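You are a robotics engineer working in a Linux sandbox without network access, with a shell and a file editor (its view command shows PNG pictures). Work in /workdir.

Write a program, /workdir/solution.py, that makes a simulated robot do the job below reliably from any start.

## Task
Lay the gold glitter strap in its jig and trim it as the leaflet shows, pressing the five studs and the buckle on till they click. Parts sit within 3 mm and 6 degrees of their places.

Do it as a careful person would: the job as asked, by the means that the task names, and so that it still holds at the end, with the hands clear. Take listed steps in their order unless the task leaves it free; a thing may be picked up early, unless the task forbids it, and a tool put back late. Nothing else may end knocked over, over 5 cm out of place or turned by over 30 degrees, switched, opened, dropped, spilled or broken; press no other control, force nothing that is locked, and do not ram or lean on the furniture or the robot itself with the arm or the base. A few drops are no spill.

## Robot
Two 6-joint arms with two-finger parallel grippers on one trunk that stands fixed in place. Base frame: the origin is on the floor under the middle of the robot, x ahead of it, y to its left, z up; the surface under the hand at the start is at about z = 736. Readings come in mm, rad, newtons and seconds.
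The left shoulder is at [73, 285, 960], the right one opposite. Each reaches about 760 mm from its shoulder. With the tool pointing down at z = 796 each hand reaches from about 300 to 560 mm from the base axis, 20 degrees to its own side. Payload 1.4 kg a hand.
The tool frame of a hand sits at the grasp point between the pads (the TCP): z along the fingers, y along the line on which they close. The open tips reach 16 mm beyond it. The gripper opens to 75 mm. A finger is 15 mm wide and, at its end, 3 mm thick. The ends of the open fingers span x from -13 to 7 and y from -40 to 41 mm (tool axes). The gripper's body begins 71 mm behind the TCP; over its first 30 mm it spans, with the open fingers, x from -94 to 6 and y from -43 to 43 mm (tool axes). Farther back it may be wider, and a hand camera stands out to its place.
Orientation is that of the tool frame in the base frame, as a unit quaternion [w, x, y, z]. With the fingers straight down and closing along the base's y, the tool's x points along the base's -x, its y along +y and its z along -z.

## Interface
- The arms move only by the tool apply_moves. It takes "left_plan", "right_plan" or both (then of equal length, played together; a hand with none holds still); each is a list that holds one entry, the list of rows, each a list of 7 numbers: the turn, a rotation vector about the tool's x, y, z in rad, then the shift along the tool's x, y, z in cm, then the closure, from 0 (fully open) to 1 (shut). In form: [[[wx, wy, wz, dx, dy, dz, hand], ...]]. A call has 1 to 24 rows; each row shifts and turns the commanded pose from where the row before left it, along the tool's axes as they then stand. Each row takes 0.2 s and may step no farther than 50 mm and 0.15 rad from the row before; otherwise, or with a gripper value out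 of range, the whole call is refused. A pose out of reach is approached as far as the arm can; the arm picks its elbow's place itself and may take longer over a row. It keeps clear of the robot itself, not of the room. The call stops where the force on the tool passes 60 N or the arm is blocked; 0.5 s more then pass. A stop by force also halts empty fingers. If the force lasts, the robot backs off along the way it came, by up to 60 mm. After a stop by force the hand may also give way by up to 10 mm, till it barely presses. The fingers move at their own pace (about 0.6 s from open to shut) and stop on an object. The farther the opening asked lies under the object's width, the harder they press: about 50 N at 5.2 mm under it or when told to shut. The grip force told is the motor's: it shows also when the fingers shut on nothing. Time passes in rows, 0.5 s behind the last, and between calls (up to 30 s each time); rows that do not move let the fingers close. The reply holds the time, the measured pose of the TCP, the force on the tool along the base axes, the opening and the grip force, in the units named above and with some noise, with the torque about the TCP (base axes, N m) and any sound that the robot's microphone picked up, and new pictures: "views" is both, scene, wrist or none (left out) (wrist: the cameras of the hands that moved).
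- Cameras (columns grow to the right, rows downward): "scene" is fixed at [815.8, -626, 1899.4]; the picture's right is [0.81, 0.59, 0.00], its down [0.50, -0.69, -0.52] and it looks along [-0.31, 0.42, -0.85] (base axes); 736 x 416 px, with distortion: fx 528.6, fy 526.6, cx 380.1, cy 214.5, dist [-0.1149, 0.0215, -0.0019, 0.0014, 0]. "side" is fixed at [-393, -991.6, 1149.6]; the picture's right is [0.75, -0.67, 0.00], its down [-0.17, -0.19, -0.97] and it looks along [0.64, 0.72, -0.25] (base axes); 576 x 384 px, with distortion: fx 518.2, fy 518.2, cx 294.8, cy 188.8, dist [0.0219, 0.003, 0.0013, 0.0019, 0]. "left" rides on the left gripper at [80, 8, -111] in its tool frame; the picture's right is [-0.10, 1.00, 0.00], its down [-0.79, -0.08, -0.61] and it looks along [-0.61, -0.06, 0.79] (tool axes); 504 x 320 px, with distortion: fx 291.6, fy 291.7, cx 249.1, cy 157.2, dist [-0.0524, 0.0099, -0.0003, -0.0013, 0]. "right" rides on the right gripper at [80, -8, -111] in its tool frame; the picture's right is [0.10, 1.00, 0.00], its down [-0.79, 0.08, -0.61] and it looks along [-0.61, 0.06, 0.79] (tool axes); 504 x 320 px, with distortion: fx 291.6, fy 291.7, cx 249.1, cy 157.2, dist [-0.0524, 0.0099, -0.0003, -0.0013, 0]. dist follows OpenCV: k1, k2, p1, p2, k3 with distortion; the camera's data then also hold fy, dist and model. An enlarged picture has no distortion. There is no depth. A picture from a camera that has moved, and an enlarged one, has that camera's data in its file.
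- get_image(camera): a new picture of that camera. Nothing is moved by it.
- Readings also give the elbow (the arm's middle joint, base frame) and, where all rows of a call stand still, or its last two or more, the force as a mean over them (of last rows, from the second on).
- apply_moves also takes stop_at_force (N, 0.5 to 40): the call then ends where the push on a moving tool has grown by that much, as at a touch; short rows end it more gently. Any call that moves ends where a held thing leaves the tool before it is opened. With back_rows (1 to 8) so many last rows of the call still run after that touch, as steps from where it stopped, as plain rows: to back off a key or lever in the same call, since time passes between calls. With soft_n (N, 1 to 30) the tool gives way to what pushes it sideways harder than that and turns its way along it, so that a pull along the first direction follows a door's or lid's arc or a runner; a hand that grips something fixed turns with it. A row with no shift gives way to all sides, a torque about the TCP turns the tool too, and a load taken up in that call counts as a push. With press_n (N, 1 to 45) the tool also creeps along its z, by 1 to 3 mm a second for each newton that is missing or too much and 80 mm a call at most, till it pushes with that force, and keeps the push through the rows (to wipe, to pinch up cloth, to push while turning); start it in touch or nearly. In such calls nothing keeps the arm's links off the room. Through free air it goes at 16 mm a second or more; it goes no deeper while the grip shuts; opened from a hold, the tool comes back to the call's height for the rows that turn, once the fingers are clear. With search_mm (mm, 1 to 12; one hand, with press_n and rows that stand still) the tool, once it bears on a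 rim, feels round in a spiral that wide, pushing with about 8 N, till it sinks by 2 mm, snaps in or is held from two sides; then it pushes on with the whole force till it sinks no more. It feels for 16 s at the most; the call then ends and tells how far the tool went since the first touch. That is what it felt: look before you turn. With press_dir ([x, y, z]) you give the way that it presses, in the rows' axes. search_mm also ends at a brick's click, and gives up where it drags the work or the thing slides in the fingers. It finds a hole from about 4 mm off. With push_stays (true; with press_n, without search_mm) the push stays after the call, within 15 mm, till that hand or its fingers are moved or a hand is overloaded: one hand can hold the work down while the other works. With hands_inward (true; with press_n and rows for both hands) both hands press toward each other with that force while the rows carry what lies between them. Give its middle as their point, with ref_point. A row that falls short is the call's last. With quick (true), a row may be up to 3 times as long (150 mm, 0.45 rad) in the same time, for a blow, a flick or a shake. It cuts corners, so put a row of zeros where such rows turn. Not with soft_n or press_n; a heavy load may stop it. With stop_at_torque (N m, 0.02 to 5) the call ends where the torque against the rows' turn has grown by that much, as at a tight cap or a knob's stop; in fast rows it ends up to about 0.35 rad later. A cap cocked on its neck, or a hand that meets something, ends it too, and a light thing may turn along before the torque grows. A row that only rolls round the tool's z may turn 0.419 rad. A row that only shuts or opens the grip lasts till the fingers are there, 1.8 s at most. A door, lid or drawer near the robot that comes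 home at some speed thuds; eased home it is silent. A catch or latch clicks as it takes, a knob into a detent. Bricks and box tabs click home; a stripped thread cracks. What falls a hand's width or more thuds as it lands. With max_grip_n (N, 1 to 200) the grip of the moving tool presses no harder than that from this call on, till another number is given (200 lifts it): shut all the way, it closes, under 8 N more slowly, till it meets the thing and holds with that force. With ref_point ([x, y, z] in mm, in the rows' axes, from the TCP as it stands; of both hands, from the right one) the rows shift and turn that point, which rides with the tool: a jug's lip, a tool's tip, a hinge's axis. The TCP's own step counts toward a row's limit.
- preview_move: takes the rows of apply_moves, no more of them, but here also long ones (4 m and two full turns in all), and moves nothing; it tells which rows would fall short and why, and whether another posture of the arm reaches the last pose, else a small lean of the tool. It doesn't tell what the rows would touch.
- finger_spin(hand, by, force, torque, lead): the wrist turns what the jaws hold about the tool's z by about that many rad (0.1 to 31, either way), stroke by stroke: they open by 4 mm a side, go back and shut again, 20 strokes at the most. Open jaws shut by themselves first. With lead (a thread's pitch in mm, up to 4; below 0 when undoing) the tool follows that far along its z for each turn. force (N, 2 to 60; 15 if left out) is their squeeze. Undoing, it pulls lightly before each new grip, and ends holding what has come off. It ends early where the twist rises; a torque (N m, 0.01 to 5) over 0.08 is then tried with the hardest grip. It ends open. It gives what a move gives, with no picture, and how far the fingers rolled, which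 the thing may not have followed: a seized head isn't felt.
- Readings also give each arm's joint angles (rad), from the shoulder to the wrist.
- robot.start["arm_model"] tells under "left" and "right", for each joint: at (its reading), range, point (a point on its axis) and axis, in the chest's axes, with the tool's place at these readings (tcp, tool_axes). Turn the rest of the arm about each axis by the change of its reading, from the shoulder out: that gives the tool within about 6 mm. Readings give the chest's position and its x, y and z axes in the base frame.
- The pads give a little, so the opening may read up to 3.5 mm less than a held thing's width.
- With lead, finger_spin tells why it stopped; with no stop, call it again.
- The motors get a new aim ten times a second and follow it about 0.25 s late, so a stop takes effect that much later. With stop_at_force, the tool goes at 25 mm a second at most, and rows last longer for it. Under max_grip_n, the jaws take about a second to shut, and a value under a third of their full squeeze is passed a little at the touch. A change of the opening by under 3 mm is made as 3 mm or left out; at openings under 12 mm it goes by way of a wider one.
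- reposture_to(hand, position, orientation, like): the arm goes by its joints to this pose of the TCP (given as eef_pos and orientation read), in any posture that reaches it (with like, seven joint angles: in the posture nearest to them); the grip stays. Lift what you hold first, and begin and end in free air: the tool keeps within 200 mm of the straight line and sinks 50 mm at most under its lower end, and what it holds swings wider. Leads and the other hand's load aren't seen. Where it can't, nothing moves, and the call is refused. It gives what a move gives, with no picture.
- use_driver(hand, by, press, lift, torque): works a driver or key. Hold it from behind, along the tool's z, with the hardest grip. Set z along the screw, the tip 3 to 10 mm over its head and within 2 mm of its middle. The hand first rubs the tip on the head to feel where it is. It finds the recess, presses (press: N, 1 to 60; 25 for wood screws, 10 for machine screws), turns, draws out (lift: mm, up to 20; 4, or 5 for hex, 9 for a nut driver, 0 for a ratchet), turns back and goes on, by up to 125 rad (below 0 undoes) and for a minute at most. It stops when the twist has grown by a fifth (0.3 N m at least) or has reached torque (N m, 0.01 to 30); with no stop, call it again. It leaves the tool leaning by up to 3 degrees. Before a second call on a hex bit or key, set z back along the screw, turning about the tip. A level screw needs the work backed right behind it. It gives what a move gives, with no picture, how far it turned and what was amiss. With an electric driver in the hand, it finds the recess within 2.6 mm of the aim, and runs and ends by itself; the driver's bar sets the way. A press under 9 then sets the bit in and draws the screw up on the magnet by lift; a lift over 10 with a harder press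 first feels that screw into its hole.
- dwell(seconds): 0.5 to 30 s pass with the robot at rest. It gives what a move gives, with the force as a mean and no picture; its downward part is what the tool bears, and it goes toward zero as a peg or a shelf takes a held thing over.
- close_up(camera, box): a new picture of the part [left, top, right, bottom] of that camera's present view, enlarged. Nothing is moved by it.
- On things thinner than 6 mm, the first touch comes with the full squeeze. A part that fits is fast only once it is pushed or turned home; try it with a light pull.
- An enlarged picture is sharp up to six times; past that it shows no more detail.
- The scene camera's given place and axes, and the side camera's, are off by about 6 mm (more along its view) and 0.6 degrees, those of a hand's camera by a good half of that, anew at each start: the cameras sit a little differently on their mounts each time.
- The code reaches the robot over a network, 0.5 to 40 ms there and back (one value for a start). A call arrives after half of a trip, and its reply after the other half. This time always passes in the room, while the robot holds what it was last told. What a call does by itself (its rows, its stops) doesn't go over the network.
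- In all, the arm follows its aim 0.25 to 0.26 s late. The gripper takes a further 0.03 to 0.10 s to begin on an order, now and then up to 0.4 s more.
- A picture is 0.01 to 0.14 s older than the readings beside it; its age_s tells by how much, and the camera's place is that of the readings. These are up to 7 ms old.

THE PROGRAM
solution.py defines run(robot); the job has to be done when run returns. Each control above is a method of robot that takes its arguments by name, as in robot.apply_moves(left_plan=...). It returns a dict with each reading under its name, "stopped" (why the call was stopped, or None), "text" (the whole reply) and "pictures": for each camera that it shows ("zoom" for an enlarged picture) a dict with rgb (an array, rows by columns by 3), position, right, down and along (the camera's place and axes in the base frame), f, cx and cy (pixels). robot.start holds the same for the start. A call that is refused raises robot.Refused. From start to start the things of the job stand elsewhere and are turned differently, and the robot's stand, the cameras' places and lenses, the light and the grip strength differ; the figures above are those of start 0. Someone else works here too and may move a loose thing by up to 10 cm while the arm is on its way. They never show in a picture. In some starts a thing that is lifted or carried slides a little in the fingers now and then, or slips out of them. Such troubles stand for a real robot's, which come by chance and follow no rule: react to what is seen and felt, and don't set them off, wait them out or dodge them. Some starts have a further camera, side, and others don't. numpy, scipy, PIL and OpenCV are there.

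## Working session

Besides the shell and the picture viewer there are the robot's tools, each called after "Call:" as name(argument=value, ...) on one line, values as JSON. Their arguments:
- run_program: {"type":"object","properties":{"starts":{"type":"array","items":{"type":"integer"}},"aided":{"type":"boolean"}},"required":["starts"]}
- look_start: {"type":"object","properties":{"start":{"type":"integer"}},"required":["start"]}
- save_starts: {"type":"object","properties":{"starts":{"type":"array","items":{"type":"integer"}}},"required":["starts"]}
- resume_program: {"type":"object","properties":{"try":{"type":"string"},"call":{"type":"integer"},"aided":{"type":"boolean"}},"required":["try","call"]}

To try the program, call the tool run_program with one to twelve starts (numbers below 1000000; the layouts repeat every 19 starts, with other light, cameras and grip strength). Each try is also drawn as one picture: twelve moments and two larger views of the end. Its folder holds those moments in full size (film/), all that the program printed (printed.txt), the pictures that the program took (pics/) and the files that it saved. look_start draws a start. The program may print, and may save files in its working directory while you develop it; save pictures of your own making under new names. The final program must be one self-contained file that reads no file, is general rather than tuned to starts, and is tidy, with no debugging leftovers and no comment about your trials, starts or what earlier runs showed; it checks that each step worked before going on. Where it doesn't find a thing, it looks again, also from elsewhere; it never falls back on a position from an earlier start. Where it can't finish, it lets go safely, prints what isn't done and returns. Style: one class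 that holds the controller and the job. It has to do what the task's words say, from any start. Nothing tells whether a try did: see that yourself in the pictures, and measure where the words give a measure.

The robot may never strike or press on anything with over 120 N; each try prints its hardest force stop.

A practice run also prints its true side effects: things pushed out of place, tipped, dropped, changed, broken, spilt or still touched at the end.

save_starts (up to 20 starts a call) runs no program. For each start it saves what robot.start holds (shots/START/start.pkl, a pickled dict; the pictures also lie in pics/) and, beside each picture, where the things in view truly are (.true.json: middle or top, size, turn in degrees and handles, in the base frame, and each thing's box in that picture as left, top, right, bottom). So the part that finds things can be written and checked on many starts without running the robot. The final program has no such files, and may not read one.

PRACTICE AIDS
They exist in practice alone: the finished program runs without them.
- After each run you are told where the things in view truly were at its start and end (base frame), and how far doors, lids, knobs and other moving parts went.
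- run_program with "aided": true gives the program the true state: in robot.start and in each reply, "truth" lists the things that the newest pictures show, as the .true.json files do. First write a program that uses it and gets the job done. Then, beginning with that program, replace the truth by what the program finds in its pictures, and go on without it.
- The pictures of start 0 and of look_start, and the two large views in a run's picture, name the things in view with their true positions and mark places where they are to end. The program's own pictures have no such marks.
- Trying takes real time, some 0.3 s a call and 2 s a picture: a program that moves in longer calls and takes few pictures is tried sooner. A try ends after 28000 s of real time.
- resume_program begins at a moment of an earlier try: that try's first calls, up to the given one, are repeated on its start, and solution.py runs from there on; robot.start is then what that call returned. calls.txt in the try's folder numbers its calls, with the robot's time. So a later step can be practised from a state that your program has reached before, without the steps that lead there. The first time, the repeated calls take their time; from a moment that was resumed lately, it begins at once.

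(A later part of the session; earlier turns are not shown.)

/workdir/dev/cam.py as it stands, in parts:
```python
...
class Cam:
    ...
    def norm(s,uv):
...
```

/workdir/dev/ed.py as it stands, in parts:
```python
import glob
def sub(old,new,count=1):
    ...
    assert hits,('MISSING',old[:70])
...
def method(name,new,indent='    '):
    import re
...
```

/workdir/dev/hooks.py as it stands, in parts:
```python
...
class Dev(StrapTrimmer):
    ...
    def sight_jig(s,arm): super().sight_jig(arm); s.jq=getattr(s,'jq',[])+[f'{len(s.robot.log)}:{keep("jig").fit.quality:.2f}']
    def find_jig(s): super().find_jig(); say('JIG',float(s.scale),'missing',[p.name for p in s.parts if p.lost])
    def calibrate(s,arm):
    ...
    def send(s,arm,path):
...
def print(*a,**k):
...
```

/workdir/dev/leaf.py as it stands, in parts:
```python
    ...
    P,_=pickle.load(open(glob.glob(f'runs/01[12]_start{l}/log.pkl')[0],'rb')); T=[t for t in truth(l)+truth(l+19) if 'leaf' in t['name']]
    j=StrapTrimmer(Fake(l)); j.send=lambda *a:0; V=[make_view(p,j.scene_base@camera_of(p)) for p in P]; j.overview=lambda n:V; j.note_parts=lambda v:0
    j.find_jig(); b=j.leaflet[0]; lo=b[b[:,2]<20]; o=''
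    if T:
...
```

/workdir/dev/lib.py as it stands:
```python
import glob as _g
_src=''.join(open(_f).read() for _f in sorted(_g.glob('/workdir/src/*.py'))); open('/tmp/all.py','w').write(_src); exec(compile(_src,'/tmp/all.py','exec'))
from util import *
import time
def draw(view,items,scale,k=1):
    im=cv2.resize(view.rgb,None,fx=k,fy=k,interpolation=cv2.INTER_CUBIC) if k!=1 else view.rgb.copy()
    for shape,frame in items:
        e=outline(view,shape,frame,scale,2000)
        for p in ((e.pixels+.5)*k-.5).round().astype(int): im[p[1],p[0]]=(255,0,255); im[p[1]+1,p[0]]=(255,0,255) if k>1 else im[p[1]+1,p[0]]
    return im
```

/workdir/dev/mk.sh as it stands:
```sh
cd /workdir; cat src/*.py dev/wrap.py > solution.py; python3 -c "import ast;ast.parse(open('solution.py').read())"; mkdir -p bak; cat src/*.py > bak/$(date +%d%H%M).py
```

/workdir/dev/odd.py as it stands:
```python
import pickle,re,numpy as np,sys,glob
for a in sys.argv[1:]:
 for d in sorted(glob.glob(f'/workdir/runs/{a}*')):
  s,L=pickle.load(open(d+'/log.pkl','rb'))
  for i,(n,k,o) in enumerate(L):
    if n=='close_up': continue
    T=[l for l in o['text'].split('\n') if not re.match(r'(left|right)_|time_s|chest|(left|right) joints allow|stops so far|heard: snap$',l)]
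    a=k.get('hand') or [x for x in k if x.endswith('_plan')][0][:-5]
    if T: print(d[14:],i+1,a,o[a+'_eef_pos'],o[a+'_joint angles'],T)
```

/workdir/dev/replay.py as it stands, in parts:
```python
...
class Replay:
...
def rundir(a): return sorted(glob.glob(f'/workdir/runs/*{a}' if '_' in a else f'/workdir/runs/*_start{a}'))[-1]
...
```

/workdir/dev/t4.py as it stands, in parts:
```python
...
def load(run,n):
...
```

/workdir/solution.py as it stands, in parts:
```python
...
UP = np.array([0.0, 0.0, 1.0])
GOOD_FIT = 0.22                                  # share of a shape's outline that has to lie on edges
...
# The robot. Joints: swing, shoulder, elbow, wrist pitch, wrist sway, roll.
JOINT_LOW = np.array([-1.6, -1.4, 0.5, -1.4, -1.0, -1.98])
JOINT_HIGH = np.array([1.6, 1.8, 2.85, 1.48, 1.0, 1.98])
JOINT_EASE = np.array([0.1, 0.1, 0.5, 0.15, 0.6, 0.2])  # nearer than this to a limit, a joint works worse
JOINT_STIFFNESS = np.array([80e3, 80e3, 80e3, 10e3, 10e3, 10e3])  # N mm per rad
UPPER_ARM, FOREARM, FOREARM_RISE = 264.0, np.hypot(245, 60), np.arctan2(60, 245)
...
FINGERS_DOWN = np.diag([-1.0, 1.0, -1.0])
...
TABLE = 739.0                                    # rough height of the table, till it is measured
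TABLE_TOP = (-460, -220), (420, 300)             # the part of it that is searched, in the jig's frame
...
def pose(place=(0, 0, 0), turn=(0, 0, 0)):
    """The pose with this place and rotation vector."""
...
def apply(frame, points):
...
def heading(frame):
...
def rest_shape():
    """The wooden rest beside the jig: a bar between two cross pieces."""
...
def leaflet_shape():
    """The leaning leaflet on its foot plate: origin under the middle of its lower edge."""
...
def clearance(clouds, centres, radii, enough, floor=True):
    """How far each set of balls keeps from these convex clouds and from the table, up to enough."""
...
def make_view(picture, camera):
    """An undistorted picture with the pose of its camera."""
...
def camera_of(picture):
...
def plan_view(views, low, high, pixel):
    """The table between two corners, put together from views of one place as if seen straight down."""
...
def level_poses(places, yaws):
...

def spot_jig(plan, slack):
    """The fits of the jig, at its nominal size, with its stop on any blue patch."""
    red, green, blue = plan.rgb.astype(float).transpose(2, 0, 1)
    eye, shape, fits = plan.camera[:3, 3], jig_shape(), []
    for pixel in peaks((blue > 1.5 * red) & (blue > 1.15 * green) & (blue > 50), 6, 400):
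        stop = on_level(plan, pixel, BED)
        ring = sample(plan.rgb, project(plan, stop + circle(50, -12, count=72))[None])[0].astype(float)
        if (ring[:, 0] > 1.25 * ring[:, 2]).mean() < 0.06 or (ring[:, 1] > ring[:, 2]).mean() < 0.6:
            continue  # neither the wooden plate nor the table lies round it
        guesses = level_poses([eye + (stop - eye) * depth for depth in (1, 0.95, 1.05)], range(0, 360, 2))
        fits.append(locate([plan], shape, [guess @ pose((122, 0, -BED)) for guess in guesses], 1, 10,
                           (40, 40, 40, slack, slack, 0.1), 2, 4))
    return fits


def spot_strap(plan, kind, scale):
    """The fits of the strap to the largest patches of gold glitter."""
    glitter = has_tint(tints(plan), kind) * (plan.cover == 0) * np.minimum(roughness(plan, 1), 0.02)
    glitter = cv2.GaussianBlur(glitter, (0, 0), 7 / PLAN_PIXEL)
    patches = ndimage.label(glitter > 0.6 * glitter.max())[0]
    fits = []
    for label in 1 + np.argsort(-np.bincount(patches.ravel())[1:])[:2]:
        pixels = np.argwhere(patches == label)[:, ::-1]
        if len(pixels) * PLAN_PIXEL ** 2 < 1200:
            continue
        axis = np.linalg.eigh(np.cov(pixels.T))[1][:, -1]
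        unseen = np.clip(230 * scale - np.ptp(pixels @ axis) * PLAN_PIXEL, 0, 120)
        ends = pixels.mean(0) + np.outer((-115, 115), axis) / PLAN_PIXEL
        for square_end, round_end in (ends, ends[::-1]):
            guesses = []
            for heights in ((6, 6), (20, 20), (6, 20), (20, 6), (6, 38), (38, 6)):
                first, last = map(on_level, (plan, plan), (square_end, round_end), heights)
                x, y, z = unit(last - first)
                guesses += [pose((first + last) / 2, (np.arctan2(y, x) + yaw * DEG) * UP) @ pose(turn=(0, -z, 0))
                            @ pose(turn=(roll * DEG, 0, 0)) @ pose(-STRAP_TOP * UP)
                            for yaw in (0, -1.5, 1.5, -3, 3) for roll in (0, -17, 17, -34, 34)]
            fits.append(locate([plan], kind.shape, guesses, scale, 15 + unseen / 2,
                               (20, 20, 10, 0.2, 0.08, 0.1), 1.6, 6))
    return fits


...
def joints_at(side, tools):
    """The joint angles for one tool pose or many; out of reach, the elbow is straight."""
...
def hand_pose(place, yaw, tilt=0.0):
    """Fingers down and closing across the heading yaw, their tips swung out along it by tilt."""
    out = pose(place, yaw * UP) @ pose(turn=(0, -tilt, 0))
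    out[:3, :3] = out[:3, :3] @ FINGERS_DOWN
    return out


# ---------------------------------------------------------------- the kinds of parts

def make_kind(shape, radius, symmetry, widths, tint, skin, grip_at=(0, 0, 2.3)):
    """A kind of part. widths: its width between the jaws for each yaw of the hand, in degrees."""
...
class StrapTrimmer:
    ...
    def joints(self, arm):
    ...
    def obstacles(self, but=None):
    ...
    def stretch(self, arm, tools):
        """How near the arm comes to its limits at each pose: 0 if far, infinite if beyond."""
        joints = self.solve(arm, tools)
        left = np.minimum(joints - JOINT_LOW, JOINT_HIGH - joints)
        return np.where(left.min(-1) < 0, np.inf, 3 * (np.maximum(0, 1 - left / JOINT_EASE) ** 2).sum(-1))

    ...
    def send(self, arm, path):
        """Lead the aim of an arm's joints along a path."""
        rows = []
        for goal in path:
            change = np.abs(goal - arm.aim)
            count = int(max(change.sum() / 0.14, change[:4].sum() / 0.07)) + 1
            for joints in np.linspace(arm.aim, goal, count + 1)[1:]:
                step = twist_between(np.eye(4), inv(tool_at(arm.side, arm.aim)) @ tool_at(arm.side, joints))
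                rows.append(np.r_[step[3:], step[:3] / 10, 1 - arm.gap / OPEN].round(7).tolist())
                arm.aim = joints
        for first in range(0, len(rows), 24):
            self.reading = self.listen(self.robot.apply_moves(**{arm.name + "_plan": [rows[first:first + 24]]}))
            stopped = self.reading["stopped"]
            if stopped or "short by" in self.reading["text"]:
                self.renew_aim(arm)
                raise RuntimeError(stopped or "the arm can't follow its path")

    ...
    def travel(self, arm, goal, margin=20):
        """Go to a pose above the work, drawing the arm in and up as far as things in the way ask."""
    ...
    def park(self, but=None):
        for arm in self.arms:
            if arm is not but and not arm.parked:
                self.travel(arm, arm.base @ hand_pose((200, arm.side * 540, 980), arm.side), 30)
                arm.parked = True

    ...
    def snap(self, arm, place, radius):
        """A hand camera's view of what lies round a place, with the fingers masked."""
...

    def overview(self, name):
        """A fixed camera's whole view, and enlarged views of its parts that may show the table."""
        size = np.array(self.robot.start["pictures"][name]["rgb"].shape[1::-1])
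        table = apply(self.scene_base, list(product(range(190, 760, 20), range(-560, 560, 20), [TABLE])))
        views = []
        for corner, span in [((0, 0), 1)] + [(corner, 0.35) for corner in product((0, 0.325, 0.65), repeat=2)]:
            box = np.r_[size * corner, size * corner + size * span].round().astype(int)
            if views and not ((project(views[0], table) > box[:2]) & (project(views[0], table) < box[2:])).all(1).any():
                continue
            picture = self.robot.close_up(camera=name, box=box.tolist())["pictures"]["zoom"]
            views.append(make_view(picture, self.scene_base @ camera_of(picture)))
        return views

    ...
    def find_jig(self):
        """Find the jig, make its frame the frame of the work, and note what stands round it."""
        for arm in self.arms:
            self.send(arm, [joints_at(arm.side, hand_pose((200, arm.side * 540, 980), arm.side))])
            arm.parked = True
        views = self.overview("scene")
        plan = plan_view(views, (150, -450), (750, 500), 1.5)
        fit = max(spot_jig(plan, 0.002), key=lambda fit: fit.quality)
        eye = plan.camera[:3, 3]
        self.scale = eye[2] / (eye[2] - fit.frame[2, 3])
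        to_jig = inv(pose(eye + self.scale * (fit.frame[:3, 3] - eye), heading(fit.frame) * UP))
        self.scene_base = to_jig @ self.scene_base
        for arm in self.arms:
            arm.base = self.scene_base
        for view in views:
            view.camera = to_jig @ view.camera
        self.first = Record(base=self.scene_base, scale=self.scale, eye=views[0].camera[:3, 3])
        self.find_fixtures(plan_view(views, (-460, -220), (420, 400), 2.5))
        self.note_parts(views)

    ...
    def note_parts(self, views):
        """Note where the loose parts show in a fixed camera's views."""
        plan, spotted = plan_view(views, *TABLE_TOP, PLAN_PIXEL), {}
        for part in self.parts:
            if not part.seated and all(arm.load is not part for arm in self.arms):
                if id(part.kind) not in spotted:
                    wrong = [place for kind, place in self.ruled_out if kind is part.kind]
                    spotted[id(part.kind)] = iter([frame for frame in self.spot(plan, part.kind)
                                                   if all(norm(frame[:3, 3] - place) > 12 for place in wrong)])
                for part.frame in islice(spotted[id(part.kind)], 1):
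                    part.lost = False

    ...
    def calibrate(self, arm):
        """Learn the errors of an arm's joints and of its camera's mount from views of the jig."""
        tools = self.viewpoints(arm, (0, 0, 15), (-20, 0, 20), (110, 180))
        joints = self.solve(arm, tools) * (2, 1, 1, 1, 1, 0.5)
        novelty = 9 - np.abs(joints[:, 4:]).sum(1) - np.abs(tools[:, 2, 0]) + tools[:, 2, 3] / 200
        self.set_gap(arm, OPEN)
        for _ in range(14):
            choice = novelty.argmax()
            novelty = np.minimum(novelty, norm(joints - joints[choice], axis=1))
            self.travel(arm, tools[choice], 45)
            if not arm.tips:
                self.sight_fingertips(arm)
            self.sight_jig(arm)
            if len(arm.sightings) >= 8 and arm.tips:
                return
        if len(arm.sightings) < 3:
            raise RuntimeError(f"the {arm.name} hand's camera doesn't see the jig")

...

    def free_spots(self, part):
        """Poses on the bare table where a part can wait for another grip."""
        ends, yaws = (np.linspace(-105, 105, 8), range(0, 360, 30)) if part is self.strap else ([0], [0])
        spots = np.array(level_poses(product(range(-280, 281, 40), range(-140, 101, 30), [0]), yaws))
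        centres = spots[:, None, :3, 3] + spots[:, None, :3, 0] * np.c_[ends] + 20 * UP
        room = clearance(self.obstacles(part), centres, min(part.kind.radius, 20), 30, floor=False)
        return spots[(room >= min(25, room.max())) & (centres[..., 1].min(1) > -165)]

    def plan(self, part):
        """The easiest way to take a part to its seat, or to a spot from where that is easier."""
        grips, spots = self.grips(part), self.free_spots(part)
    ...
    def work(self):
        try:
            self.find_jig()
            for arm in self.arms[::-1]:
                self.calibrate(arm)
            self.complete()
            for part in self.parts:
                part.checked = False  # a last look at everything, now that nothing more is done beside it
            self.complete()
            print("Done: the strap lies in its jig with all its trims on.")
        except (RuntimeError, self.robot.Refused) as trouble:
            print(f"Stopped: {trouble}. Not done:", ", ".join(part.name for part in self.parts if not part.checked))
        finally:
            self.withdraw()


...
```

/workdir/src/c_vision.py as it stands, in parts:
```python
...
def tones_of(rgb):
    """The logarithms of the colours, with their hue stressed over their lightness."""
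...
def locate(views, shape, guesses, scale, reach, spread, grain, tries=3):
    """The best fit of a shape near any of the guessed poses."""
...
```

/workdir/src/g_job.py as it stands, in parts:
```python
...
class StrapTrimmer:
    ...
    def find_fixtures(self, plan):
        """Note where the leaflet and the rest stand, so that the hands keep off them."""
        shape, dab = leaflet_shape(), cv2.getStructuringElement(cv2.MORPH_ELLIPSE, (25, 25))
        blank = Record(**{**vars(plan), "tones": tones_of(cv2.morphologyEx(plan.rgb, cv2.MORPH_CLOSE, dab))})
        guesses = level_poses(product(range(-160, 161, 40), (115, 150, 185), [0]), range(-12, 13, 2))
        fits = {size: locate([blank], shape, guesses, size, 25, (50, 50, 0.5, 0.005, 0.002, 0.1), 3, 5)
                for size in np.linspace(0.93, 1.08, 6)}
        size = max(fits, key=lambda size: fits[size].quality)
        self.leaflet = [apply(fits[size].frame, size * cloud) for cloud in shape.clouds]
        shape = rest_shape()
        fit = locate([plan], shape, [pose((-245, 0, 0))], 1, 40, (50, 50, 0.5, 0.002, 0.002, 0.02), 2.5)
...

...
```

View /workdir/dev/a.png

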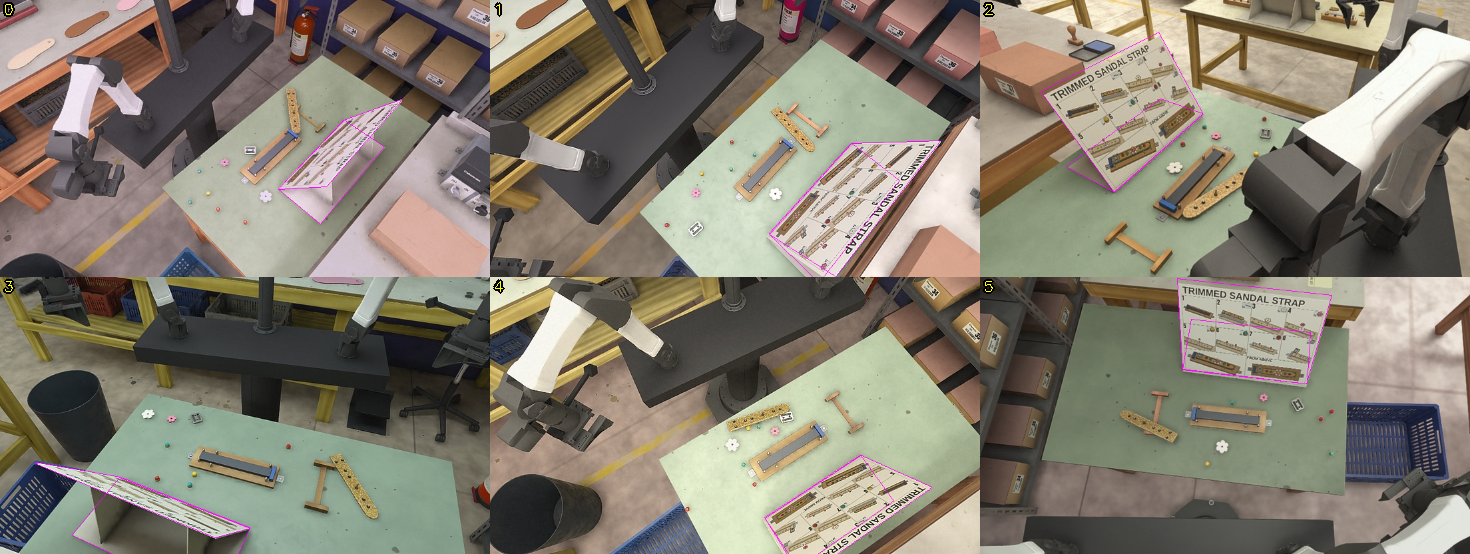

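```bash
cd /workdir/dev && python3 - <<'E'
from ed import *
sub("fits = {size: locate([blank], shape, guesses, size, 25, (50, 50, 0.5, 0.005, 0.002, 0.1), 3, 5)","fits = {size: locate([blank, plan], shape, guesses, size, 25, (50, 50, 0.5, 0.005, 0.002, 0.1), 3, 5)")
E
cd ..; time python3 dev/leaf.py;  python3 dev/leaf.py 16 7 6 >/dev/null
```

```text
0 1.05 [-132.  113.    1.] 
1 1.02 [ 57. 174.   1.] 
2 0.99 [-120.  116.    1.] 0.957 short at lo [-14.   5.  -1.] hi [  0. -12.  -8.]
3 1.05 [ 40. 158.   1.] 
4 0.99 [  5. 147.   1.] 0.988 short at lo [ 1. -0. -1.] hi [-2. -1.  0.]
5 0.93 [ -7. 144.   1.] 
6 0.99 [ 43. 147.   1.] 0.995 short at lo [ 1. -3.  0.] hi [0. 1. 1.]
7 1.08 [-63. 164.   1.] 
8 1.08 [-33. 157.   1.] 1.048 short at lo [-13.   1.  -1.] hi [ -3. -13.  -8.]
9 1.05 [-41. 128.   1.] 1.043 short at lo [-6.  3.  1.] hi [ 2. -5. -2.]
10 1.07 [-15. 141.   1.] 1.052 short at lo [-13.   1.  -1.] hi [ 0. -7. -7.]
11 1.08 [ 33. 167.   1.] 1.071 short at lo [-4.  2.  1.] hi [-2. -9. -2.]
12 0.96 [-73. 177.   1.] 0.962 short at lo [-4. -3.  0.] hi [ 3. -2. -0.]
13 0.98 [ 20. 156.   1.] 0.979 short at lo [-4. -1.  0.] hi [-3. -7. -2.]
14 0.93 [ 96. 145.   1.] 
15 0.93 [-67. 149.   1.] 0.940 short at lo [1. 0. 0.] hi [3. 1. 3.]
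16 0.96 [-48. 131.   1.] 0.983 short at lo [ 2. -0.  1.] hi [7. 3. 6.]
17 1.08 [-96. 154.   1.] 1.074 short at lo [-5.  5. -0.] hi [ 1. -9. -1.]
18 1.08 [-57. 129.   1.] 1.055 short at lo [-13.   6.  -1.] hi [  0. -16.  -6.]
real	1m7.741s
user	1m57.670s
sys	0m0.462s
```

View /workdir/dev/a.png

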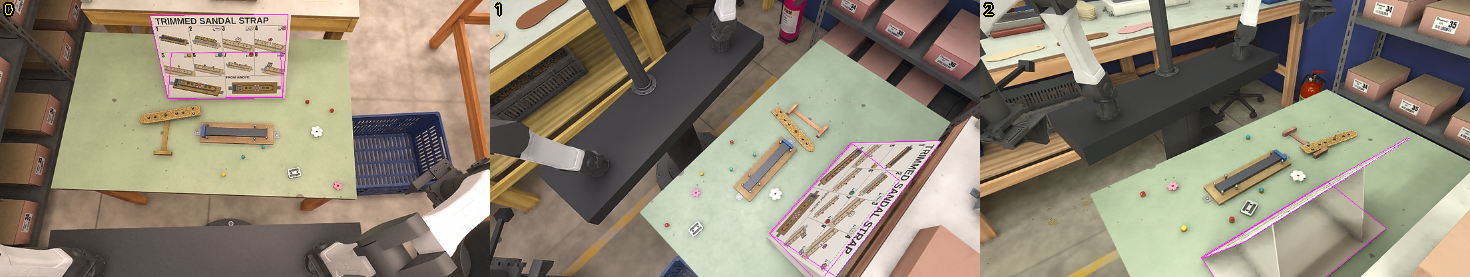

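```bash
cd /workdir/dev && python3 - <<'E'
from ed import *
sub('''JOINT_LOW = np.array([-1.6, -1.4, 0.5, -1.4, -1.0, -1.98])
JOINT_HIGH = np.array([1.6, 1.8, 2.85, 1.48, 1.0, 1.98])
JOINT_EASE = np.array([0.1, 0.1, 0.5, 0.15, 0.6, 0.2])  # nearer than this to a limit, a joint works worse
''','''JOINT_LOW = np.array([-1.8, -1.53, 0.28, -1.53, -1.53, -2.05])
JOINT_HIGH = np.array([1.8, 2.05, 3.04, 1.53, 1.53, 2.05])
JOINT_SPARE = np.array([0.2, 0.25, 0.22, 0.05, 0.53, 0.07])  # what a planned pose leaves of the range
JOINT_EASE = np.array([0.1, 0.1, 0.5, 0.15, 0.6, 0.2])  # with less than this left besides, a joint works worse
''')
sub("left = np.minimum(joints - JOINT_LOW, JOINT_HIGH - joints)","left = np.minimum(joints - JOINT_LOW, JOINT_HIGH - joints) - JOINT_SPARE")
sub("        for goal in path:\n","        for goal in np.clip(path, JOINT_LOW, JOINT_HIGH):\n")
method('free_spots','''
    def free_spots(self, part):
        """Poses on the bare table where a part can wait for another grip."""
        ends, yaws = (np.linspace(-105, 105, 8), range(0, 360, 30)) if part is self.strap else ([0], [0])
        spots = np.array(level_poses(product(range(-280, 281, 40), range(-140, 101, 30), [0]), yaws))
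        centres = spots[:, None, :3, 3] + spots[:, None, :3, 0] * np.c_[ends] + 20 * UP
        room = clearance(self.obstacles(part), centres, min(part.kind.radius, 20), 25, floor=False)
        room = np.minimum(room, centres[..., 1].min(1) - TABLE_TOP[0][1] - 30)
        return spots[room >= min(25, np.sort(room)[-12])]
''')
method('find_jig','''
    def first_views(self):
        """Views to seek the jig in: those of the scene camera, then one of each hand held high over the table."""
        for arm in self.arms:
            self.send(arm, [joints_at(arm.side, park_pose(arm.side))])
            arm.parked = True
        yield self.overview()
        for arm in self.arms:
            self.travel(arm, arm.base @ hand_pose((400, arm.side * 60, 930), -0.5 * arm.side, 0.6))
            yield [self.snap(arm, (440, 0, 0), 900)]

    def find_jig(self):
        """Find the jig and make its frame the frame of the work."""
        for views in self.first_views():
            for fit in sorted(spot_jig(plan_view(views, (150, -450), (750, 500), 1.5)), key=lambda fit: -fit.quality):
                if fit.quality > GOOD_FIT:
                    eye = views[0].camera[:3, 3]
                    self.scale = eye[2] / (eye[2] - fit.frame[2, 3])
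                    to_jig = inv(pose(eye + self.scale * (fit.frame[:3, 3] - eye), heading(fit.frame) * UP))
                    self.scene_base = self.arms[0].base = self.arms[1].base = to_jig @ self.scene_base
                    self.first = Record(base=self.scene_base, scale=self.scale, eye=apply(to_jig, eye))
                    return
        raise RuntimeError("the jig is nowhere to be seen")

    def survey(self):
        """Note what stands and lies round the jig."""
        self.park()
        views = self.overview()
        plan = plan_view(views, (-750, -220), (750, 750), 2.5)
        self.leaflet, self.rest = spot_leaflet(plan), spot_rest(plan)
        self.note_parts(views)
''')
method('find_fixtures','')
sub('''def spot_strap(plan, kind, scale):''','''def spot_leaflet(plan):
    """The solids of the leaflet that stands behind the jig."""
    shape, dab = leaflet_shape(), cv2.getStructuringElement(cv2.MORPH_ELLIPSE, (25, 25))
    unprinted = Record(**{**vars(plan), "tones": tones_of(cv2.morphologyEx(plan.rgb, cv2.MORPH_CLOSE, dab))})
    guesses = level_poses(product(range(-160, 161, 40), (115, 150, 185), [0]), range(-12, 13, 2))
    fits = {size: locate([unprinted, plan], shape, guesses, size, 25, (50, 50, 0.5, 0.005, 0.002, 0.1), 3, 5)
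            for size in np.linspace(0.93, 1.08, 6)}
    size = max(fits, key=lambda size: fits[size].quality)
    return [apply(fits[size].frame, size * cloud) for cloud in shape.clouds]


def spot_rest(plan):
    """The solids of the rest that stands beyond the jig's stop."""
    shape = rest_shape()
    fit = locate([plan], shape, [pose((-245, 0, 0))], 1, 40, (50, 50, 0.5, 0.002, 0.002, 0.02), 2.5)
    return [apply(fit.frame, cloud) for cloud in shape.clouds]


def spot_strap(plan, kind, scale):''')
sub("def spot_jig(plan, slack):","def spot_jig(plan):")
sub("(40, 40, 40, slack, slack, 0.1)","(40, 40, 40, 0.002, 0.002, 0.1)")
sub('''    def overview(self, name):
        """A fixed camera's whole view''','''    def overview(self):
        """The scene camera's whole view''')
sub('''np.array(self.robot.start["pictures"][name]["rgb"].shape[1::-1])''','''np.array(self.robot.start["pictures"]["scene"]["rgb"].shape[1::-1])''')
sub('''self.robot.close_up(camera=name, box=box.tolist())''','''self.robot.close_up(camera="scene", box=box.tolist())''')
sub('self.overview("scene")','self.overview()')
sub("a fixed camera's views","the scene camera's views")
sub("arm.base @ hand_pose((200, arm.side * 540, 980), arm.side)","arm.base @ park_pose(arm.side)")
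sub('''    out[:3, :3] = out[:3, :3] @ FINGERS_DOWN
    return out
''','''    out[:3, :3] = out[:3, :3] @ FINGERS_DOWN
    return out


def park_pose(side):
    return hand_pose((200, side * 540, 980), side)
''')
sub("            self.find_jig()\n","            self.find_jig()\n            self.survey()\n")
sub('''            choice = novelty.argmax()
            novelty = np.minimum(novelty, norm(joints - joints[choice], axis=1))
            self.travel(arm, tools[choice], 45)
''','''            choice = np.where(self.stretch(arm, tools) < 2.5, novelty, -1).argmax()
            novelty = np.minimum(novelty, norm(joints - joints[choice], axis=1))
            with suppress(RuntimeError):  # any pose that the hand has got to will do
                self.travel(arm, tools[choice], 45)
''')
E
cd ..; sed -i "s/def find_jig(s): super().find_jig();/def survey(s): super().survey();/" dev/hooks.py; sed -i 's/j.overview=lambda n:V/j.overview=lambda:V/; s/j.find_jig();/j.find_jig(); j.survey();/' dev/leaf.py dev/worlds.py
cat > /tmp/j.py <<'E'
import sys; sys.path.insert(0,'dev')
from lib import *
for l in range(19):
    P,_=pickle.load(open(glob.glob(f'runs/01[12]_start{l}/log.pkl')[0],'rb')); V=[make_view(p,pose(-TABLE*UP)@camera_of(p)) for p in P]
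    print(l,np.sort([f.quality for f in spot_jig(plan_view(V,(150,-450),(750,500),1.5))])[::-1][:2],end='; ')
E
python3 /tmp/j.py
cat > dev/smoke.py <<'E'
# run the CURRENT solution.py against a recorded log till it diverges (catches plain coding errors)
from replay import *
import traceback
d=rundir(sys.argv[1]); G={}; exec(compile(open('/workdir/solution.py').read(),'/workdir/solution.py','exec'),G); G['CUR'].replay=[-1]
class Loose(Replay):
    def __getattr__(s,n):
        g=Replay.__getattr__(s,n)
        def f(**kw):
            key=(n,kw.get('camera') or [k for k in kw if 'plan' in k or k=='hand'][0])
            if len(s.log)>=len(s.L): raise End
            m,k,_=s.L[len(s.log)]
            if key[1]=='scene' and k.get('camera')!='scene': return C[key+tuple(kw['box'])]
            if m!=n and key in C: return C[key]
            C[key]=C[key+tuple(kw.get('box',()))]=g(**kw); return C[key]
        return f
C={}; job=G['Dev'](Loose(d,int(sys.argv[2])))
try: job.work()
except End: pass
print(len(job.robot.log),*job.brief)
E
sh dev/mk.sh; python3 dev/smoke.py 025_start8 340
```

```text
0 [0.47]; 1 [0.55 0.28]; 2 [0.5]; 3 [0.45 0.21]; 4 [0.44 0.2 ]; 5 [0.41 0.2 ]; 6 [0.52 0.18]; 7 [0.44 0.27]; 8 [0.43 0.15]; 9 [0.49]; 10 [0.46 0.27]; 11 [0.55 0.2 ]; 12 [0.45]; 13 [0.54]; 14 [0.55]; 15 [0.49 0.2 ]; 16 [0.52 0.15]; 17 [0.48 0.22]; 18 [0.42 0.16]; Trouble with the first teal stud: the first teal stud isn't seen in the hand
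diverged at 279
diverged at 281
281 [0l p1 [1r p3 [2r p1 [3l p1 snap  [4r BACK BACK
```

```bash
cd /workdir/dev && python3 - <<'E'
from ed import *
sub("                if fit.quality > GOOD_FIT:\n                    eye","                if fit.quality > 1.45 * GOOD_FIT:\n                    eye")
E
cd ..; sh dev/mk.sh
```

```text
(no output)
```

Call:
run_program(starts=[5,14,15,17,4,9,12,16], aided=true)

```text
start 5: the program ran to its end; ended at 786 s after 637 calls; force stops 0; side effects: none; picture: runs/028_start5/film.png
truly, at the start (base frame, mm): glitter strap middle [349.0, -102.0, 760.0], turned 82.0 degrees; large petal ring middle [399.0, -233.0, 746.0], turned 62.0 degrees; small petal ring middle [424.0, -78.0, 746.0], turned -60.0 degrees; yellow bead stud middle [372.0, -156.0, 748.0], turned 131.0 degrees; teal jewel stud middle [383.0, -121.0, 748.0], turned 57.0 degrees; teal jewel stud middle [479.0, -230.0, 748.0], turned -142.0 degrees; red jewel stud middle [524.0, -460.0, 748.0], turned -58.0 degrees; red jewel stud middle [555.0, -227.0, 748.0], turned -122.0 degrees; trim buckle middle [398.0, -16.0, 746.0], turned -14.0 degrees
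truly, at the end (base frame, mm): glitter strap middle [505.0, -69.0, 778.0], turned -85.0 degrees; large petal ring middle [506.0, -84.0, 774.0], turned 96.0 degrees; small petal ring middle [506.0, -84.0, 782.0], turned 4.0 degrees; yellow bead stud middle [506.0, -83.0, 793.0], turned -120.0 degrees; teal jewel stud middle [509.0, -124.0, 776.0], turned 147.0 degrees; teal jewel stud middle [503.0, -42.0, 776.0], turned -80.0 degrees; red jewel stud middle [501.0, -18.0, 776.0], turned 142.0 degrees; red jewel stud middle [511.0, -149.0, 776.0], turned -130.0 degrees; trim buckle middle [497.0, 21.0, 774.0], turned 95.0 degrees
Trouble with the strap: the strap doesn't go into its seat
Trouble with the yellow stud: the arm can't follow its path
Trouble with the second red stud: the second red stud isn't under the fingers
Trouble with the second red stud: the arm can't follow its path
Done: the strap lies in its jig with all its trims on.
[0r slid p14 BACK p1 [1r p1 [2r p1 [3r p1 snap F38 BACK [4r p3 snap F34 [5r p1 snap F34 [6r p1 snap F39 [7r BACK [7r [7r p1 snap F40 BACK [8l p2 snap F11 BACK | real 610 cpu 57

start 14: the program ran to its end; ended at 1028 s after 752 calls; force stops 0; side effects: none; picture: runs/028_start14/film.png
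truly, at the start (base frame, mm): glitter strap middle [501.0, 341.0, 743.0], turned 29.0 degrees; large petal ring middle [356.0, -321.0, 734.0], turned -18.0 degrees; small petal ring middle [361.0, -237.0, 734.0], turned -68.0 degrees; yellow bead stud middle [554.0, -97.0, 736.0], turned -49.0 degrees; teal jewel stud middle [589.0, -99.0, 736.0], turned 113.0 degrees; teal jewel stud middle [468.0, -211.0, 736.0], turned 132.0 degrees; red jewel stud middle [404.0, 150.0, 736.0], turned -162.0 degrees; red jewel stud middle [587.0, -194.0, 736.0], turned -104.0 degrees; trim buckle middle [342.0, -159.0, 734.0], turned 124.0 degrees
truly, at the end (base frame, mm): glitter strap middle [506.0, 5.0, 763.0], turned -97.0 degrees; large petal ring middle [505.0, -8.0, 759.0], turned 143.0 degrees; small petal ring middle [505.0, -8.0, 766.0], turned 53.0 degrees; yellow bead stud middle [505.0, -8.0, 776.0], turned 177.0 degrees; teal jewel stud middle [509.0, 29.0, 761.0], turned 58.0 degrees; teal jewel stud middle [500.0, -45.0, 761.0], turned -54.0 degrees; red jewel stud middle [498.0, -67.0, 761.0], turned 156.0 degrees; red jewel stud middle [511.0, 51.0, 761.0], turned 136.0 degrees; trim buckle middle [515.0, 86.0, 759.0], turned -97.0 degrees
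Trouble with the yellow stud: the yellow stud isn't under the fingers
Trouble with the yellow stud: something keeps the hand from its place
Done: the strap lies in its jig with all its trims on.
[0l p2 [1r p1 [2r p1 [3r BACK [3r [3r BACK [3r [3r p2 snap F10 [4r [4l p3 snap F20 [5r p1 snap F22 [6r [6l p1 snap F20 [7l [7r p1 snap F21 [8r [8l p1 snap F28 BACK | real 720 cpu 63

start 15: the program ran to its end; ended at 950 s after 660 calls; force stops 0; side effects: none; picture: runs/028_start15/film.png
truly, at the start (base frame, mm): glitter strap middle [311.0, 81.0, 760.0], turned -41.0 degrees; large petal ring middle [545.0, -160.0, 740.0], turned -138.0 degrees; small petal ring middle [382.0, -157.0, 740.0], turned 126.0 degrees; yellow bead stud middle [315.0, 57.0, 743.0], turned -47.0 degrees; teal jewel stud middle [480.0, -125.0, 743.0], turned -148.0 degrees; teal jewel stud middle [475.0, -207.0, 743.0], turned 4.0 degrees; red jewel stud middle [570.0, -63.0, 743.0], turned 126.0 degrees; red jewel stud middle [454.0, -252.0, 743.0], turned 16.0 degrees; trim buckle middle [479.0, 124.0, 740.0], turned -147.0 degrees; strap leaflet middle [561.0, 283.0, 860.0], turned -54.0 degrees
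truly, at the end (base frame, mm): glitter strap middle [404.0, 93.0, 774.0], turned -57.0 degrees; large petal ring middle [412.0, 81.0, 769.0], turned -117.0 degrees; small petal ring middle [412.0, 81.0, 778.0], turned 154.0 degrees; yellow bead stud middle [412.0, 80.0, 789.0], turned -38.0 degrees; teal jewel stud middle [436.0, 44.0, 772.0], turned 47.0 degrees; teal jewel stud middle [388.0, 116.0, 772.0], turned 24.0 degrees; red jewel stud middle [450.0, 22.0, 772.0], turned -34.0 degrees; red jewel stud middle [374.0, 138.0, 772.0], turned 136.0 degrees; trim buckle middle [352.0, 172.0, 769.0], turned -56.0 degrees
truly, parts that move: label printer power switch turns from 0 (shut) to 90 (open) degrees: -0 at the start, -0 to -0 on the way, -0 at the end
Trouble with the second red stud: the second red stud doesn't go into its seat
Done: the strap lies in its jig with all its trims on.
[0l p2 [1r p1 [2r p1 FIND [3l p6 snap F34 [4r [4l p1 snap F33 [5r p1 snap F38 [6r [6l p1 snap F35 [7r p14 BACK [7r p3 snap F34 [8l p1 snap F12 BACK | real 762 cpu 67

start 17: the program ran to its end; ended at 882 s after 621 calls; force stops 0; side effects: none; picture: runs/028_start17/film.png
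truly, at the start (base frame, mm): glitter strap middle [461.0, 294.0, 762.0], turned -172.0 degrees; large petal ring middle [494.0, -121.0, 740.0], turned -167.0 degrees; small petal ring middle [548.0, 139.0, 740.0], turned -7.0 degrees; yellow bead stud middle [641.0, -123.0, 743.0], turned 166.0 degrees; teal jewel stud middle [369.0, 51.0, 743.0], turned -159.0 degrees; teal jewel stud middle [494.0, -236.0, 743.0], turned -157.0 degrees; red jewel stud middle [543.0, 8.0, 743.0], turned 48.0 degrees; red jewel stud middle [396.0, -180.0, 743.0], turned -119.0 degrees; trim buckle middle [612.0, -76.0, 740.0], turned -103.0 degrees; strap leaflet middle [726.0, 191.0, 879.0], turned -88.0 degrees
truly, at the end (base frame, mm): glitter strap middle [478.0, 93.0, 772.0], turned -90.0 degrees; large petal ring middle [478.0, 79.0, 767.0], turned 30.0 degrees; small petal ring middle [478.0, 79.0, 775.0], turned 0.0 degrees; yellow bead stud middle [478.0, 79.0, 786.0], turned -44.0 degrees; teal jewel stud middle [478.0, 119.0, 770.0], turned 51.0 degrees; teal jewel stud middle [478.0, 39.0, 770.0], turned -9.0 degrees; red jewel stud middle [478.0, 144.0, 770.0], turned -121.0 degrees; red jewel stud middle [478.0, 15.0, 770.0], turned 139.0 degrees; trim buckle middle [478.0, 182.0, 767.0], turned -90.0 degrees
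Done: the strap lies in its jig with all its trims on.
[0l p1 [1r [1r [1l p1 [2l p1 [3r slid [3l snap p1 F4 [4l p2 snap F10 [5r [5l p1 snap F10 [6l p1 snap F10 [7r p1 snap F12 [8r [8l p1 snap F37 BACK | real 605 cpu 62

start 4: the program ran to its end; ended at 297 s after 182 calls; force stops 0; side effects: wj trim strap is still touched; picture: runs/028_start4/film.png
truly, at the start (base frame, mm): glitter strap middle [438.0, 354.0, 756.0], turned -145.0 degrees; large petal ring middle [304.0, -239.0, 746.0], turned 162.0 degrees; small petal ring middle [327.0, -178.0, 746.0], turned -168.0 degrees; yellow bead stud middle [516.0, -98.0, 748.0], turned 180.0 degrees; teal jewel stud middle [449.0, -235.0, 748.0], turned 131.0 degrees; teal jewel stud middle [281.0, -87.0, 748.0], turned 23.0 degrees; red jewel stud middle [390.0, -223.0, 748.0], turned 31.0 degrees; red jewel stud middle [606.0, -328.0, 748.0], turned -168.0 degrees; trim buckle middle [512.0, -283.0, 746.0], turned -164.0 degrees; strap leaflet middle [680.0, -28.0, 873.0], turned -104.0 degrees
truly, at the end (base frame, mm): glitter strap middle [354.0, 250.0, 756.0], turned -100.0 degrees; large petal ring middle [304.0, -239.0, 746.0], turned 162.0 degrees; small petal ring middle [327.0, -178.0, 746.0], turned -168.0 degrees; yellow bead stud middle [516.0, -98.0, 748.0], turned 180.0 degrees; teal jewel stud middle [449.0, -235.0, 748.0], turned 131.0 degrees; teal jewel stud middle [281.0, -87.0, 748.0], turned 23.0 degrees; red jewel stud middle [390.0, -223.0, 748.0], turned 31.0 degrees; red jewel stud middle [606.0, -328.0, 748.0], turned -168.0 degrees; trim buckle middle [512.0, -283.0, 746.0], turned -164.0 degrees; strap leaflet middle [680.0, -28.0, 873.0], turned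 -104.0 degrees
Trouble with the strap: the strap isn't seen in the hand
Trouble with the strap: the strap isn't seen in the hand
Trouble with the strap: the strap isn't seen in the hand
Trouble with the strap: the strap isn't seen in the hand
Trouble with the strap: the strap isn't seen in the hand
Trouble with the strap: the strap isn't seen in the hand
Trouble with the strap: the strap isn't seen in the hand
Trouble with the strap: the strap isn't seen in the hand
Stopped: the strap can't be set. Not done: strap, large white ring, small pink ring, yellow stud, first teal stud, second teal stud, first red stud, second red stud, buckle
[0l BACK BACK BACK BACK BACK BACK BACK BACK BACK BACK BACK | real 199 cpu 27

start 9: the program ran to its end; ended at 880 s after 642 calls; force stops 0; side effects: none; picture: runs/028_start9/film.png
truly, at the start (base frame, mm): glitter strap middle [356.0, 206.0, 757.0], turned 91.0 degrees; large petal ring middle [397.0, -76.0, 744.0], turned 38.0 degrees; small petal ring middle [495.0, -156.0, 744.0], turned 29.0 degrees; yellow bead stud middle [289.0, 159.0, 746.0], turned -141.0 degrees; teal jewel stud middle [323.0, -181.0, 746.0], turned -60.0 degrees; teal jewel stud middle [499.0, 303.0, 746.0], turned 113.0 degrees; red jewel stud middle [551.0, -71.0, 746.0], turned 142.0 degrees; red jewel stud middle [486.0, -105.0, 746.0], turned -174.0 degrees; trim buckle middle [390.0, 86.0, 744.0], turned 70.0 degrees; strap leaflet middle [664.0, 272.0, 878.0], turned -79.0 degrees
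truly, at the end (base frame, mm): glitter strap middle [448.0, 195.0, 775.0], turned -83.0 degrees; large petal ring middle [451.0, 181.0, 770.0], turned 97.0 degrees; small petal ring middle [450.0, 181.0, 778.0], turned -112.0 degrees; yellow bead stud middle [450.0, 181.0, 789.0], turned -22.0 degrees; teal jewel stud middle [445.0, 220.0, 773.0], turned 3.0 degrees; teal jewel stud middle [455.0, 142.0, 773.0], turned -75.0 degrees; red jewel stud middle [442.0, 243.0, 773.0], turned 61.0 degrees; red jewel stud middle [458.0, 119.0, 773.0], turned 15.0 degrees; trim buckle middle [437.0, 280.0, 770.0], turned 98.0 degrees
Done: the strap lies in its jig with all its trims on.
[0l p1 [1l p1 [2r [2l p1 [3l p2 snap F27 [4r [4l p1 snap F17 [5l p1 snap F21 [6r [6l p3 snap F20 [7r [7l p2 snap F19 [8l p3 snap F39 BACK | real 650 cpu 61

start 12: the program ran to its end; ended at 832 s after 635 calls; force stops 0; side effects: none; picture: runs/028_start12/film.png
truly, at the start (base frame, mm): glitter strap middle [423.0, -14.0, 744.0], turned -67.0 degrees; large petal ring middle [577.0, 30.0, 734.0], turned -129.0 degrees; small petal ring middle [554.0, -155.0, 734.0], turned 150.0 degrees; yellow bead stud middle [594.0, -62.0, 737.0], turned -154.0 degrees; teal jewel stud middle [332.0, -14.0, 737.0], turned -127.0 degrees; teal jewel stud middle [337.0, -61.0, 737.0], turned 126.0 degrees; red jewel stud middle [434.0, 124.0, 737.0], turned 138.0 degrees; red jewel stud middle [449.0, 4.0, 737.0], turned -43.0 degrees; trim buckle middle [552.0, 175.0, 734.0], turned 83.0 degrees
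truly, at the end (base frame, mm): glitter strap middle [490.0, 90.0, 765.0], turned -79.0 degrees; large petal ring middle [493.0, 77.0, 760.0], turned 161.0 degrees; small petal ring middle [493.0, 77.0, 768.0], turned -169.0 degrees; yellow bead stud middle [493.0, 77.0, 778.0], turned -172.0 degrees; teal jewel stud middle [486.0, 114.0, 762.0], turned 93.0 degrees; teal jewel stud middle [500.0, 40.0, 762.0], turned -164.0 degrees; red jewel stud middle [504.0, 17.0, 762.0], turned 68.0 degrees; red jewel stud middle [481.0, 136.0, 762.0], turned 20.0 degrees; trim buckle middle [475.0, 171.0, 760.0], turned -80.0 degrees
Done: the strap lies in its jig with all its trims on.
[0l p1 [1l [1l p1 [2r [2l p2 [3r [3l slid p1 snap F19 [4l snap p3 F4 [5l p2 snap F20 [6l p1 snap F21 [7l p1 snap F10 [8l p2 snap F26 BACK | real 614 cpu 61

start 16: the program ran to its end; ended at 763 s after 588 calls; force stops 0; side effects: none; picture: runs/028_start16/film.png
truly, at the start (base frame, mm): glitter strap middle [543.0, 146.0, 767.0], turned 99.0 degrees; large petal ring middle [475.0, -358.0, 742.0], turned -74.0 degrees; small petal ring middle [286.0, -412.0, 742.0], turned -136.0 degrees; yellow bead stud middle [332.0, -39.0, 744.0], turned 19.0 degrees; teal jewel stud middle [390.0, -104.0, 744.0], turned -36.0 degrees; teal jewel stud middle [424.0, -173.0, 744.0], turned 132.0 degrees; red jewel stud middle [551.0, -418.0, 744.0], turned -20.0 degrees; red jewel stud middle [587.0, -334.0, 744.0], turned -15.0 degrees; trim buckle middle [333.0, -272.0, 742.0], turned -171.0 degrees; strap leaflet middle [700.0, -50.0, 868.0], turned -91.0 degrees
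truly, at the end (base frame, mm): glitter strap middle [476.0, -85.0, 771.0], turned -94.0 degrees; large petal ring middle [475.0, -98.0, 767.0], turned 27.0 degrees; small petal ring middle [475.0, -98.0, 774.0], turned -125.0 degrees; yellow bead stud middle [475.0, -98.0, 784.0], turned 172.0 degrees; teal jewel stud middle [477.0, -61.0, 769.0], turned 152.0 degrees; teal jewel stud middle [473.0, -135.0, 769.0], turned 62.0 degrees; red jewel stud middle [478.0, -39.0, 769.0], turned 172.0 degrees; red jewel stud middle [471.0, -157.0, 769.0], turned -175.0 degrees; trim buckle middle [481.0, -4.0, 767.0], turned -94.0 degrees
Done: the strap lies in its jig with all its trims on.
[0l [0r p1 [1r p1 [2r p1 [3r p1 snap F11 [4r p2 snap F21 [5r p1 snap F12 [6r p4 snap F12 [7r p2 snap F22 [8r p2 snap F38 BACK | real 600 cpu 59
```

```bash
cd /workdir && sed -n '4,22p' runs/028_start4/trace.txt | cut -c1-170; python3 dev/odd.py 028 | cut -c1-330; for s in 17 12 5; do grep -B3 -A3 SLID runs/028_start$s/trace.txt | cut -c1-150; echo; done
```

```text
97 PLAN strap left 0.00 tilt 0 at [-319. -74. 3.] halt None t 192.60
101 see q 0.66 [ 0.5 -4.7 -1.8 0.4 2.1 -0.3] sd 0.40
105 see q 0.69 [ 1.3 0.5 -0. -0.1 0.1 -0.2] sd 0.40
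109 see q 0.67 [ 0. -0.6 -0.1 -0.1 0.1 0. ] sd 0.30
111 settle 2 [ 0.4 -0.9 -1.2 0.4 -0.2 -0.1]
112 gap 3.90 59.10
115 load q 0.18 [-0.7 -0.2 -0.4 0. -0.1 0.6] sd 1.00 alt 0.16
115 Trouble with the strap: the strap isn't seen in the hand
115 BACKOFF
120 load q 0.18 [-0.6 -0.2 -0.3 -0. -0. 0.6] sd 1.10 alt 0.16
120 Trouble with the strap: the strap isn't seen in the hand
120 BACKOFF
124 load q 0.19 [-0.6 -0.2 -0.3 0. -0. 0.6] sd 1.00 alt 0.17
124 Trouble with the strap: the strap isn't seen in the hand
124 BACKOFF
128 load q 0.19 [-0.6 -0.1 -0.4 0. -0. 0.6] sd 1.00 alt 0.15
128 Trouble with the strap: the strap isn't seen in the hand
128 BACKOFF
132 load q 0.19 [-0.6 -0.1 -0.3 0. -0. 0.6] sd 1.00 alt 0.14
028_start5 342 right [505.2, -79.3, 808.2] [0.559, 1.007, 0.0, 1.021, 1.098, 1.6, -1.595] ["right hand out of reach, approached as far as the arm can: row 1 (row 1: the arm can't take that pose from this posture; short by 0.0 mm and 0.052 rad)"]
028_start5 548 right [510.3, -146.1, 791.9] [0.487, 1.037, 0.0, 1.075, 1.061, 1.772, -1.316] ["right hand out of reach, approached as far as the arm can: row 1 (row 1: the arm can't take that pose from this posture; short by 0.0 mm and 0.052 rad)"]
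279 see q 0.56 [-0.1 -0.6 -0.6 0.1 0. 0. ] sd 0.40
284 settle 5 [-0.3 0.2 -1.6 -0.2 0. -0.1]
285 gap 13.60 52.80
287 load q 0.56 [ 0.1 -0.4 0.3 0.1 0.1 -0. ] sd 0.60 alt 0.48 SLID [ 0.8 -0.1 -2.7 -0.1 -0.9 0.1]
293 PLAN yellow stud left 0.02 tilt 0 at [ -7. -75. 3.] halt None t 441.50
301 see q 0.65 [-1.3 1.3 4.7 -0.3 -0.4 0. ] sd 0.50
304 see q 0.57 [-2.2 0.6 0.6 -0.3 -0.4 0. ] sd 0.50

346 gap 13.00 53.20
348 load q 0.56 [ 0.6 -0. -1.4 0.1 0.3 0. ] sd 0.60 alt 0.62
349 ENGAGE q [-0.55 0.98 0.94 1.27 -0. -1.68] yaw -50
352 load q 0.61 [ 0.2 -0.2 -0.5 0.2 0.1 0. ] sd 0.50 alt 0.51 SLID [-1. 0.3 2.3 0. 0.7 0. ]
353 seat q 0.50 [-1.6 0.6 1.5 0. -0.3 -0. ] sd 0.40 OFF [ 0.8 -2.3 16.7] 0.00 true [ 0.6 -1.7 18. ] 1 F 1.10
355 load q 0.61 [-0.1 0.1 0.2 0.3 0.2 0. ] sd 0.50 alt 0.29
356 seat q 0.50 [-1.5 0.6 1.3 0.1 -0.3 -0. ] sd 0.40 OFF [-0.9 -0.3 10.2] 0.00 true [-0.2 -0.5 11. ] 1 F 0.00

116 gap 4.10 57.60
119 load q 0.70 [-0.2 0.1 1.1 -0.2 -0.2 0. ] sd 0.50 alt 0.72
121 ENGAGE q [ 0.38 0.97 0.97 1.18 -0.03 -1.71] yaw 10
125 load q 0.56 [ 0. -0. 0.1 -0.1 -0.2 -0. ] sd 0.70 alt 0.46 SLID [ 0.5 -0.1 -1.4 0.5 2.9 -1.1]
127 seat q 0.73 [ 1.2 -1.7 -0.2 0. 0.2 0.1] sd 0.50 OFF [-2. 2. 14.7] 1.30 F -0.10
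135 load q 0.54 [-0. 0.1 0. -0. -0.1 -0.3] sd 0.70 alt 0.53
137 seat q 0.80 [-0.2 -2.2 0.3 0. -0. 0.3] sd 0.50 OFF [0.3 2.4 8.7] -0.60 F 2.00
```

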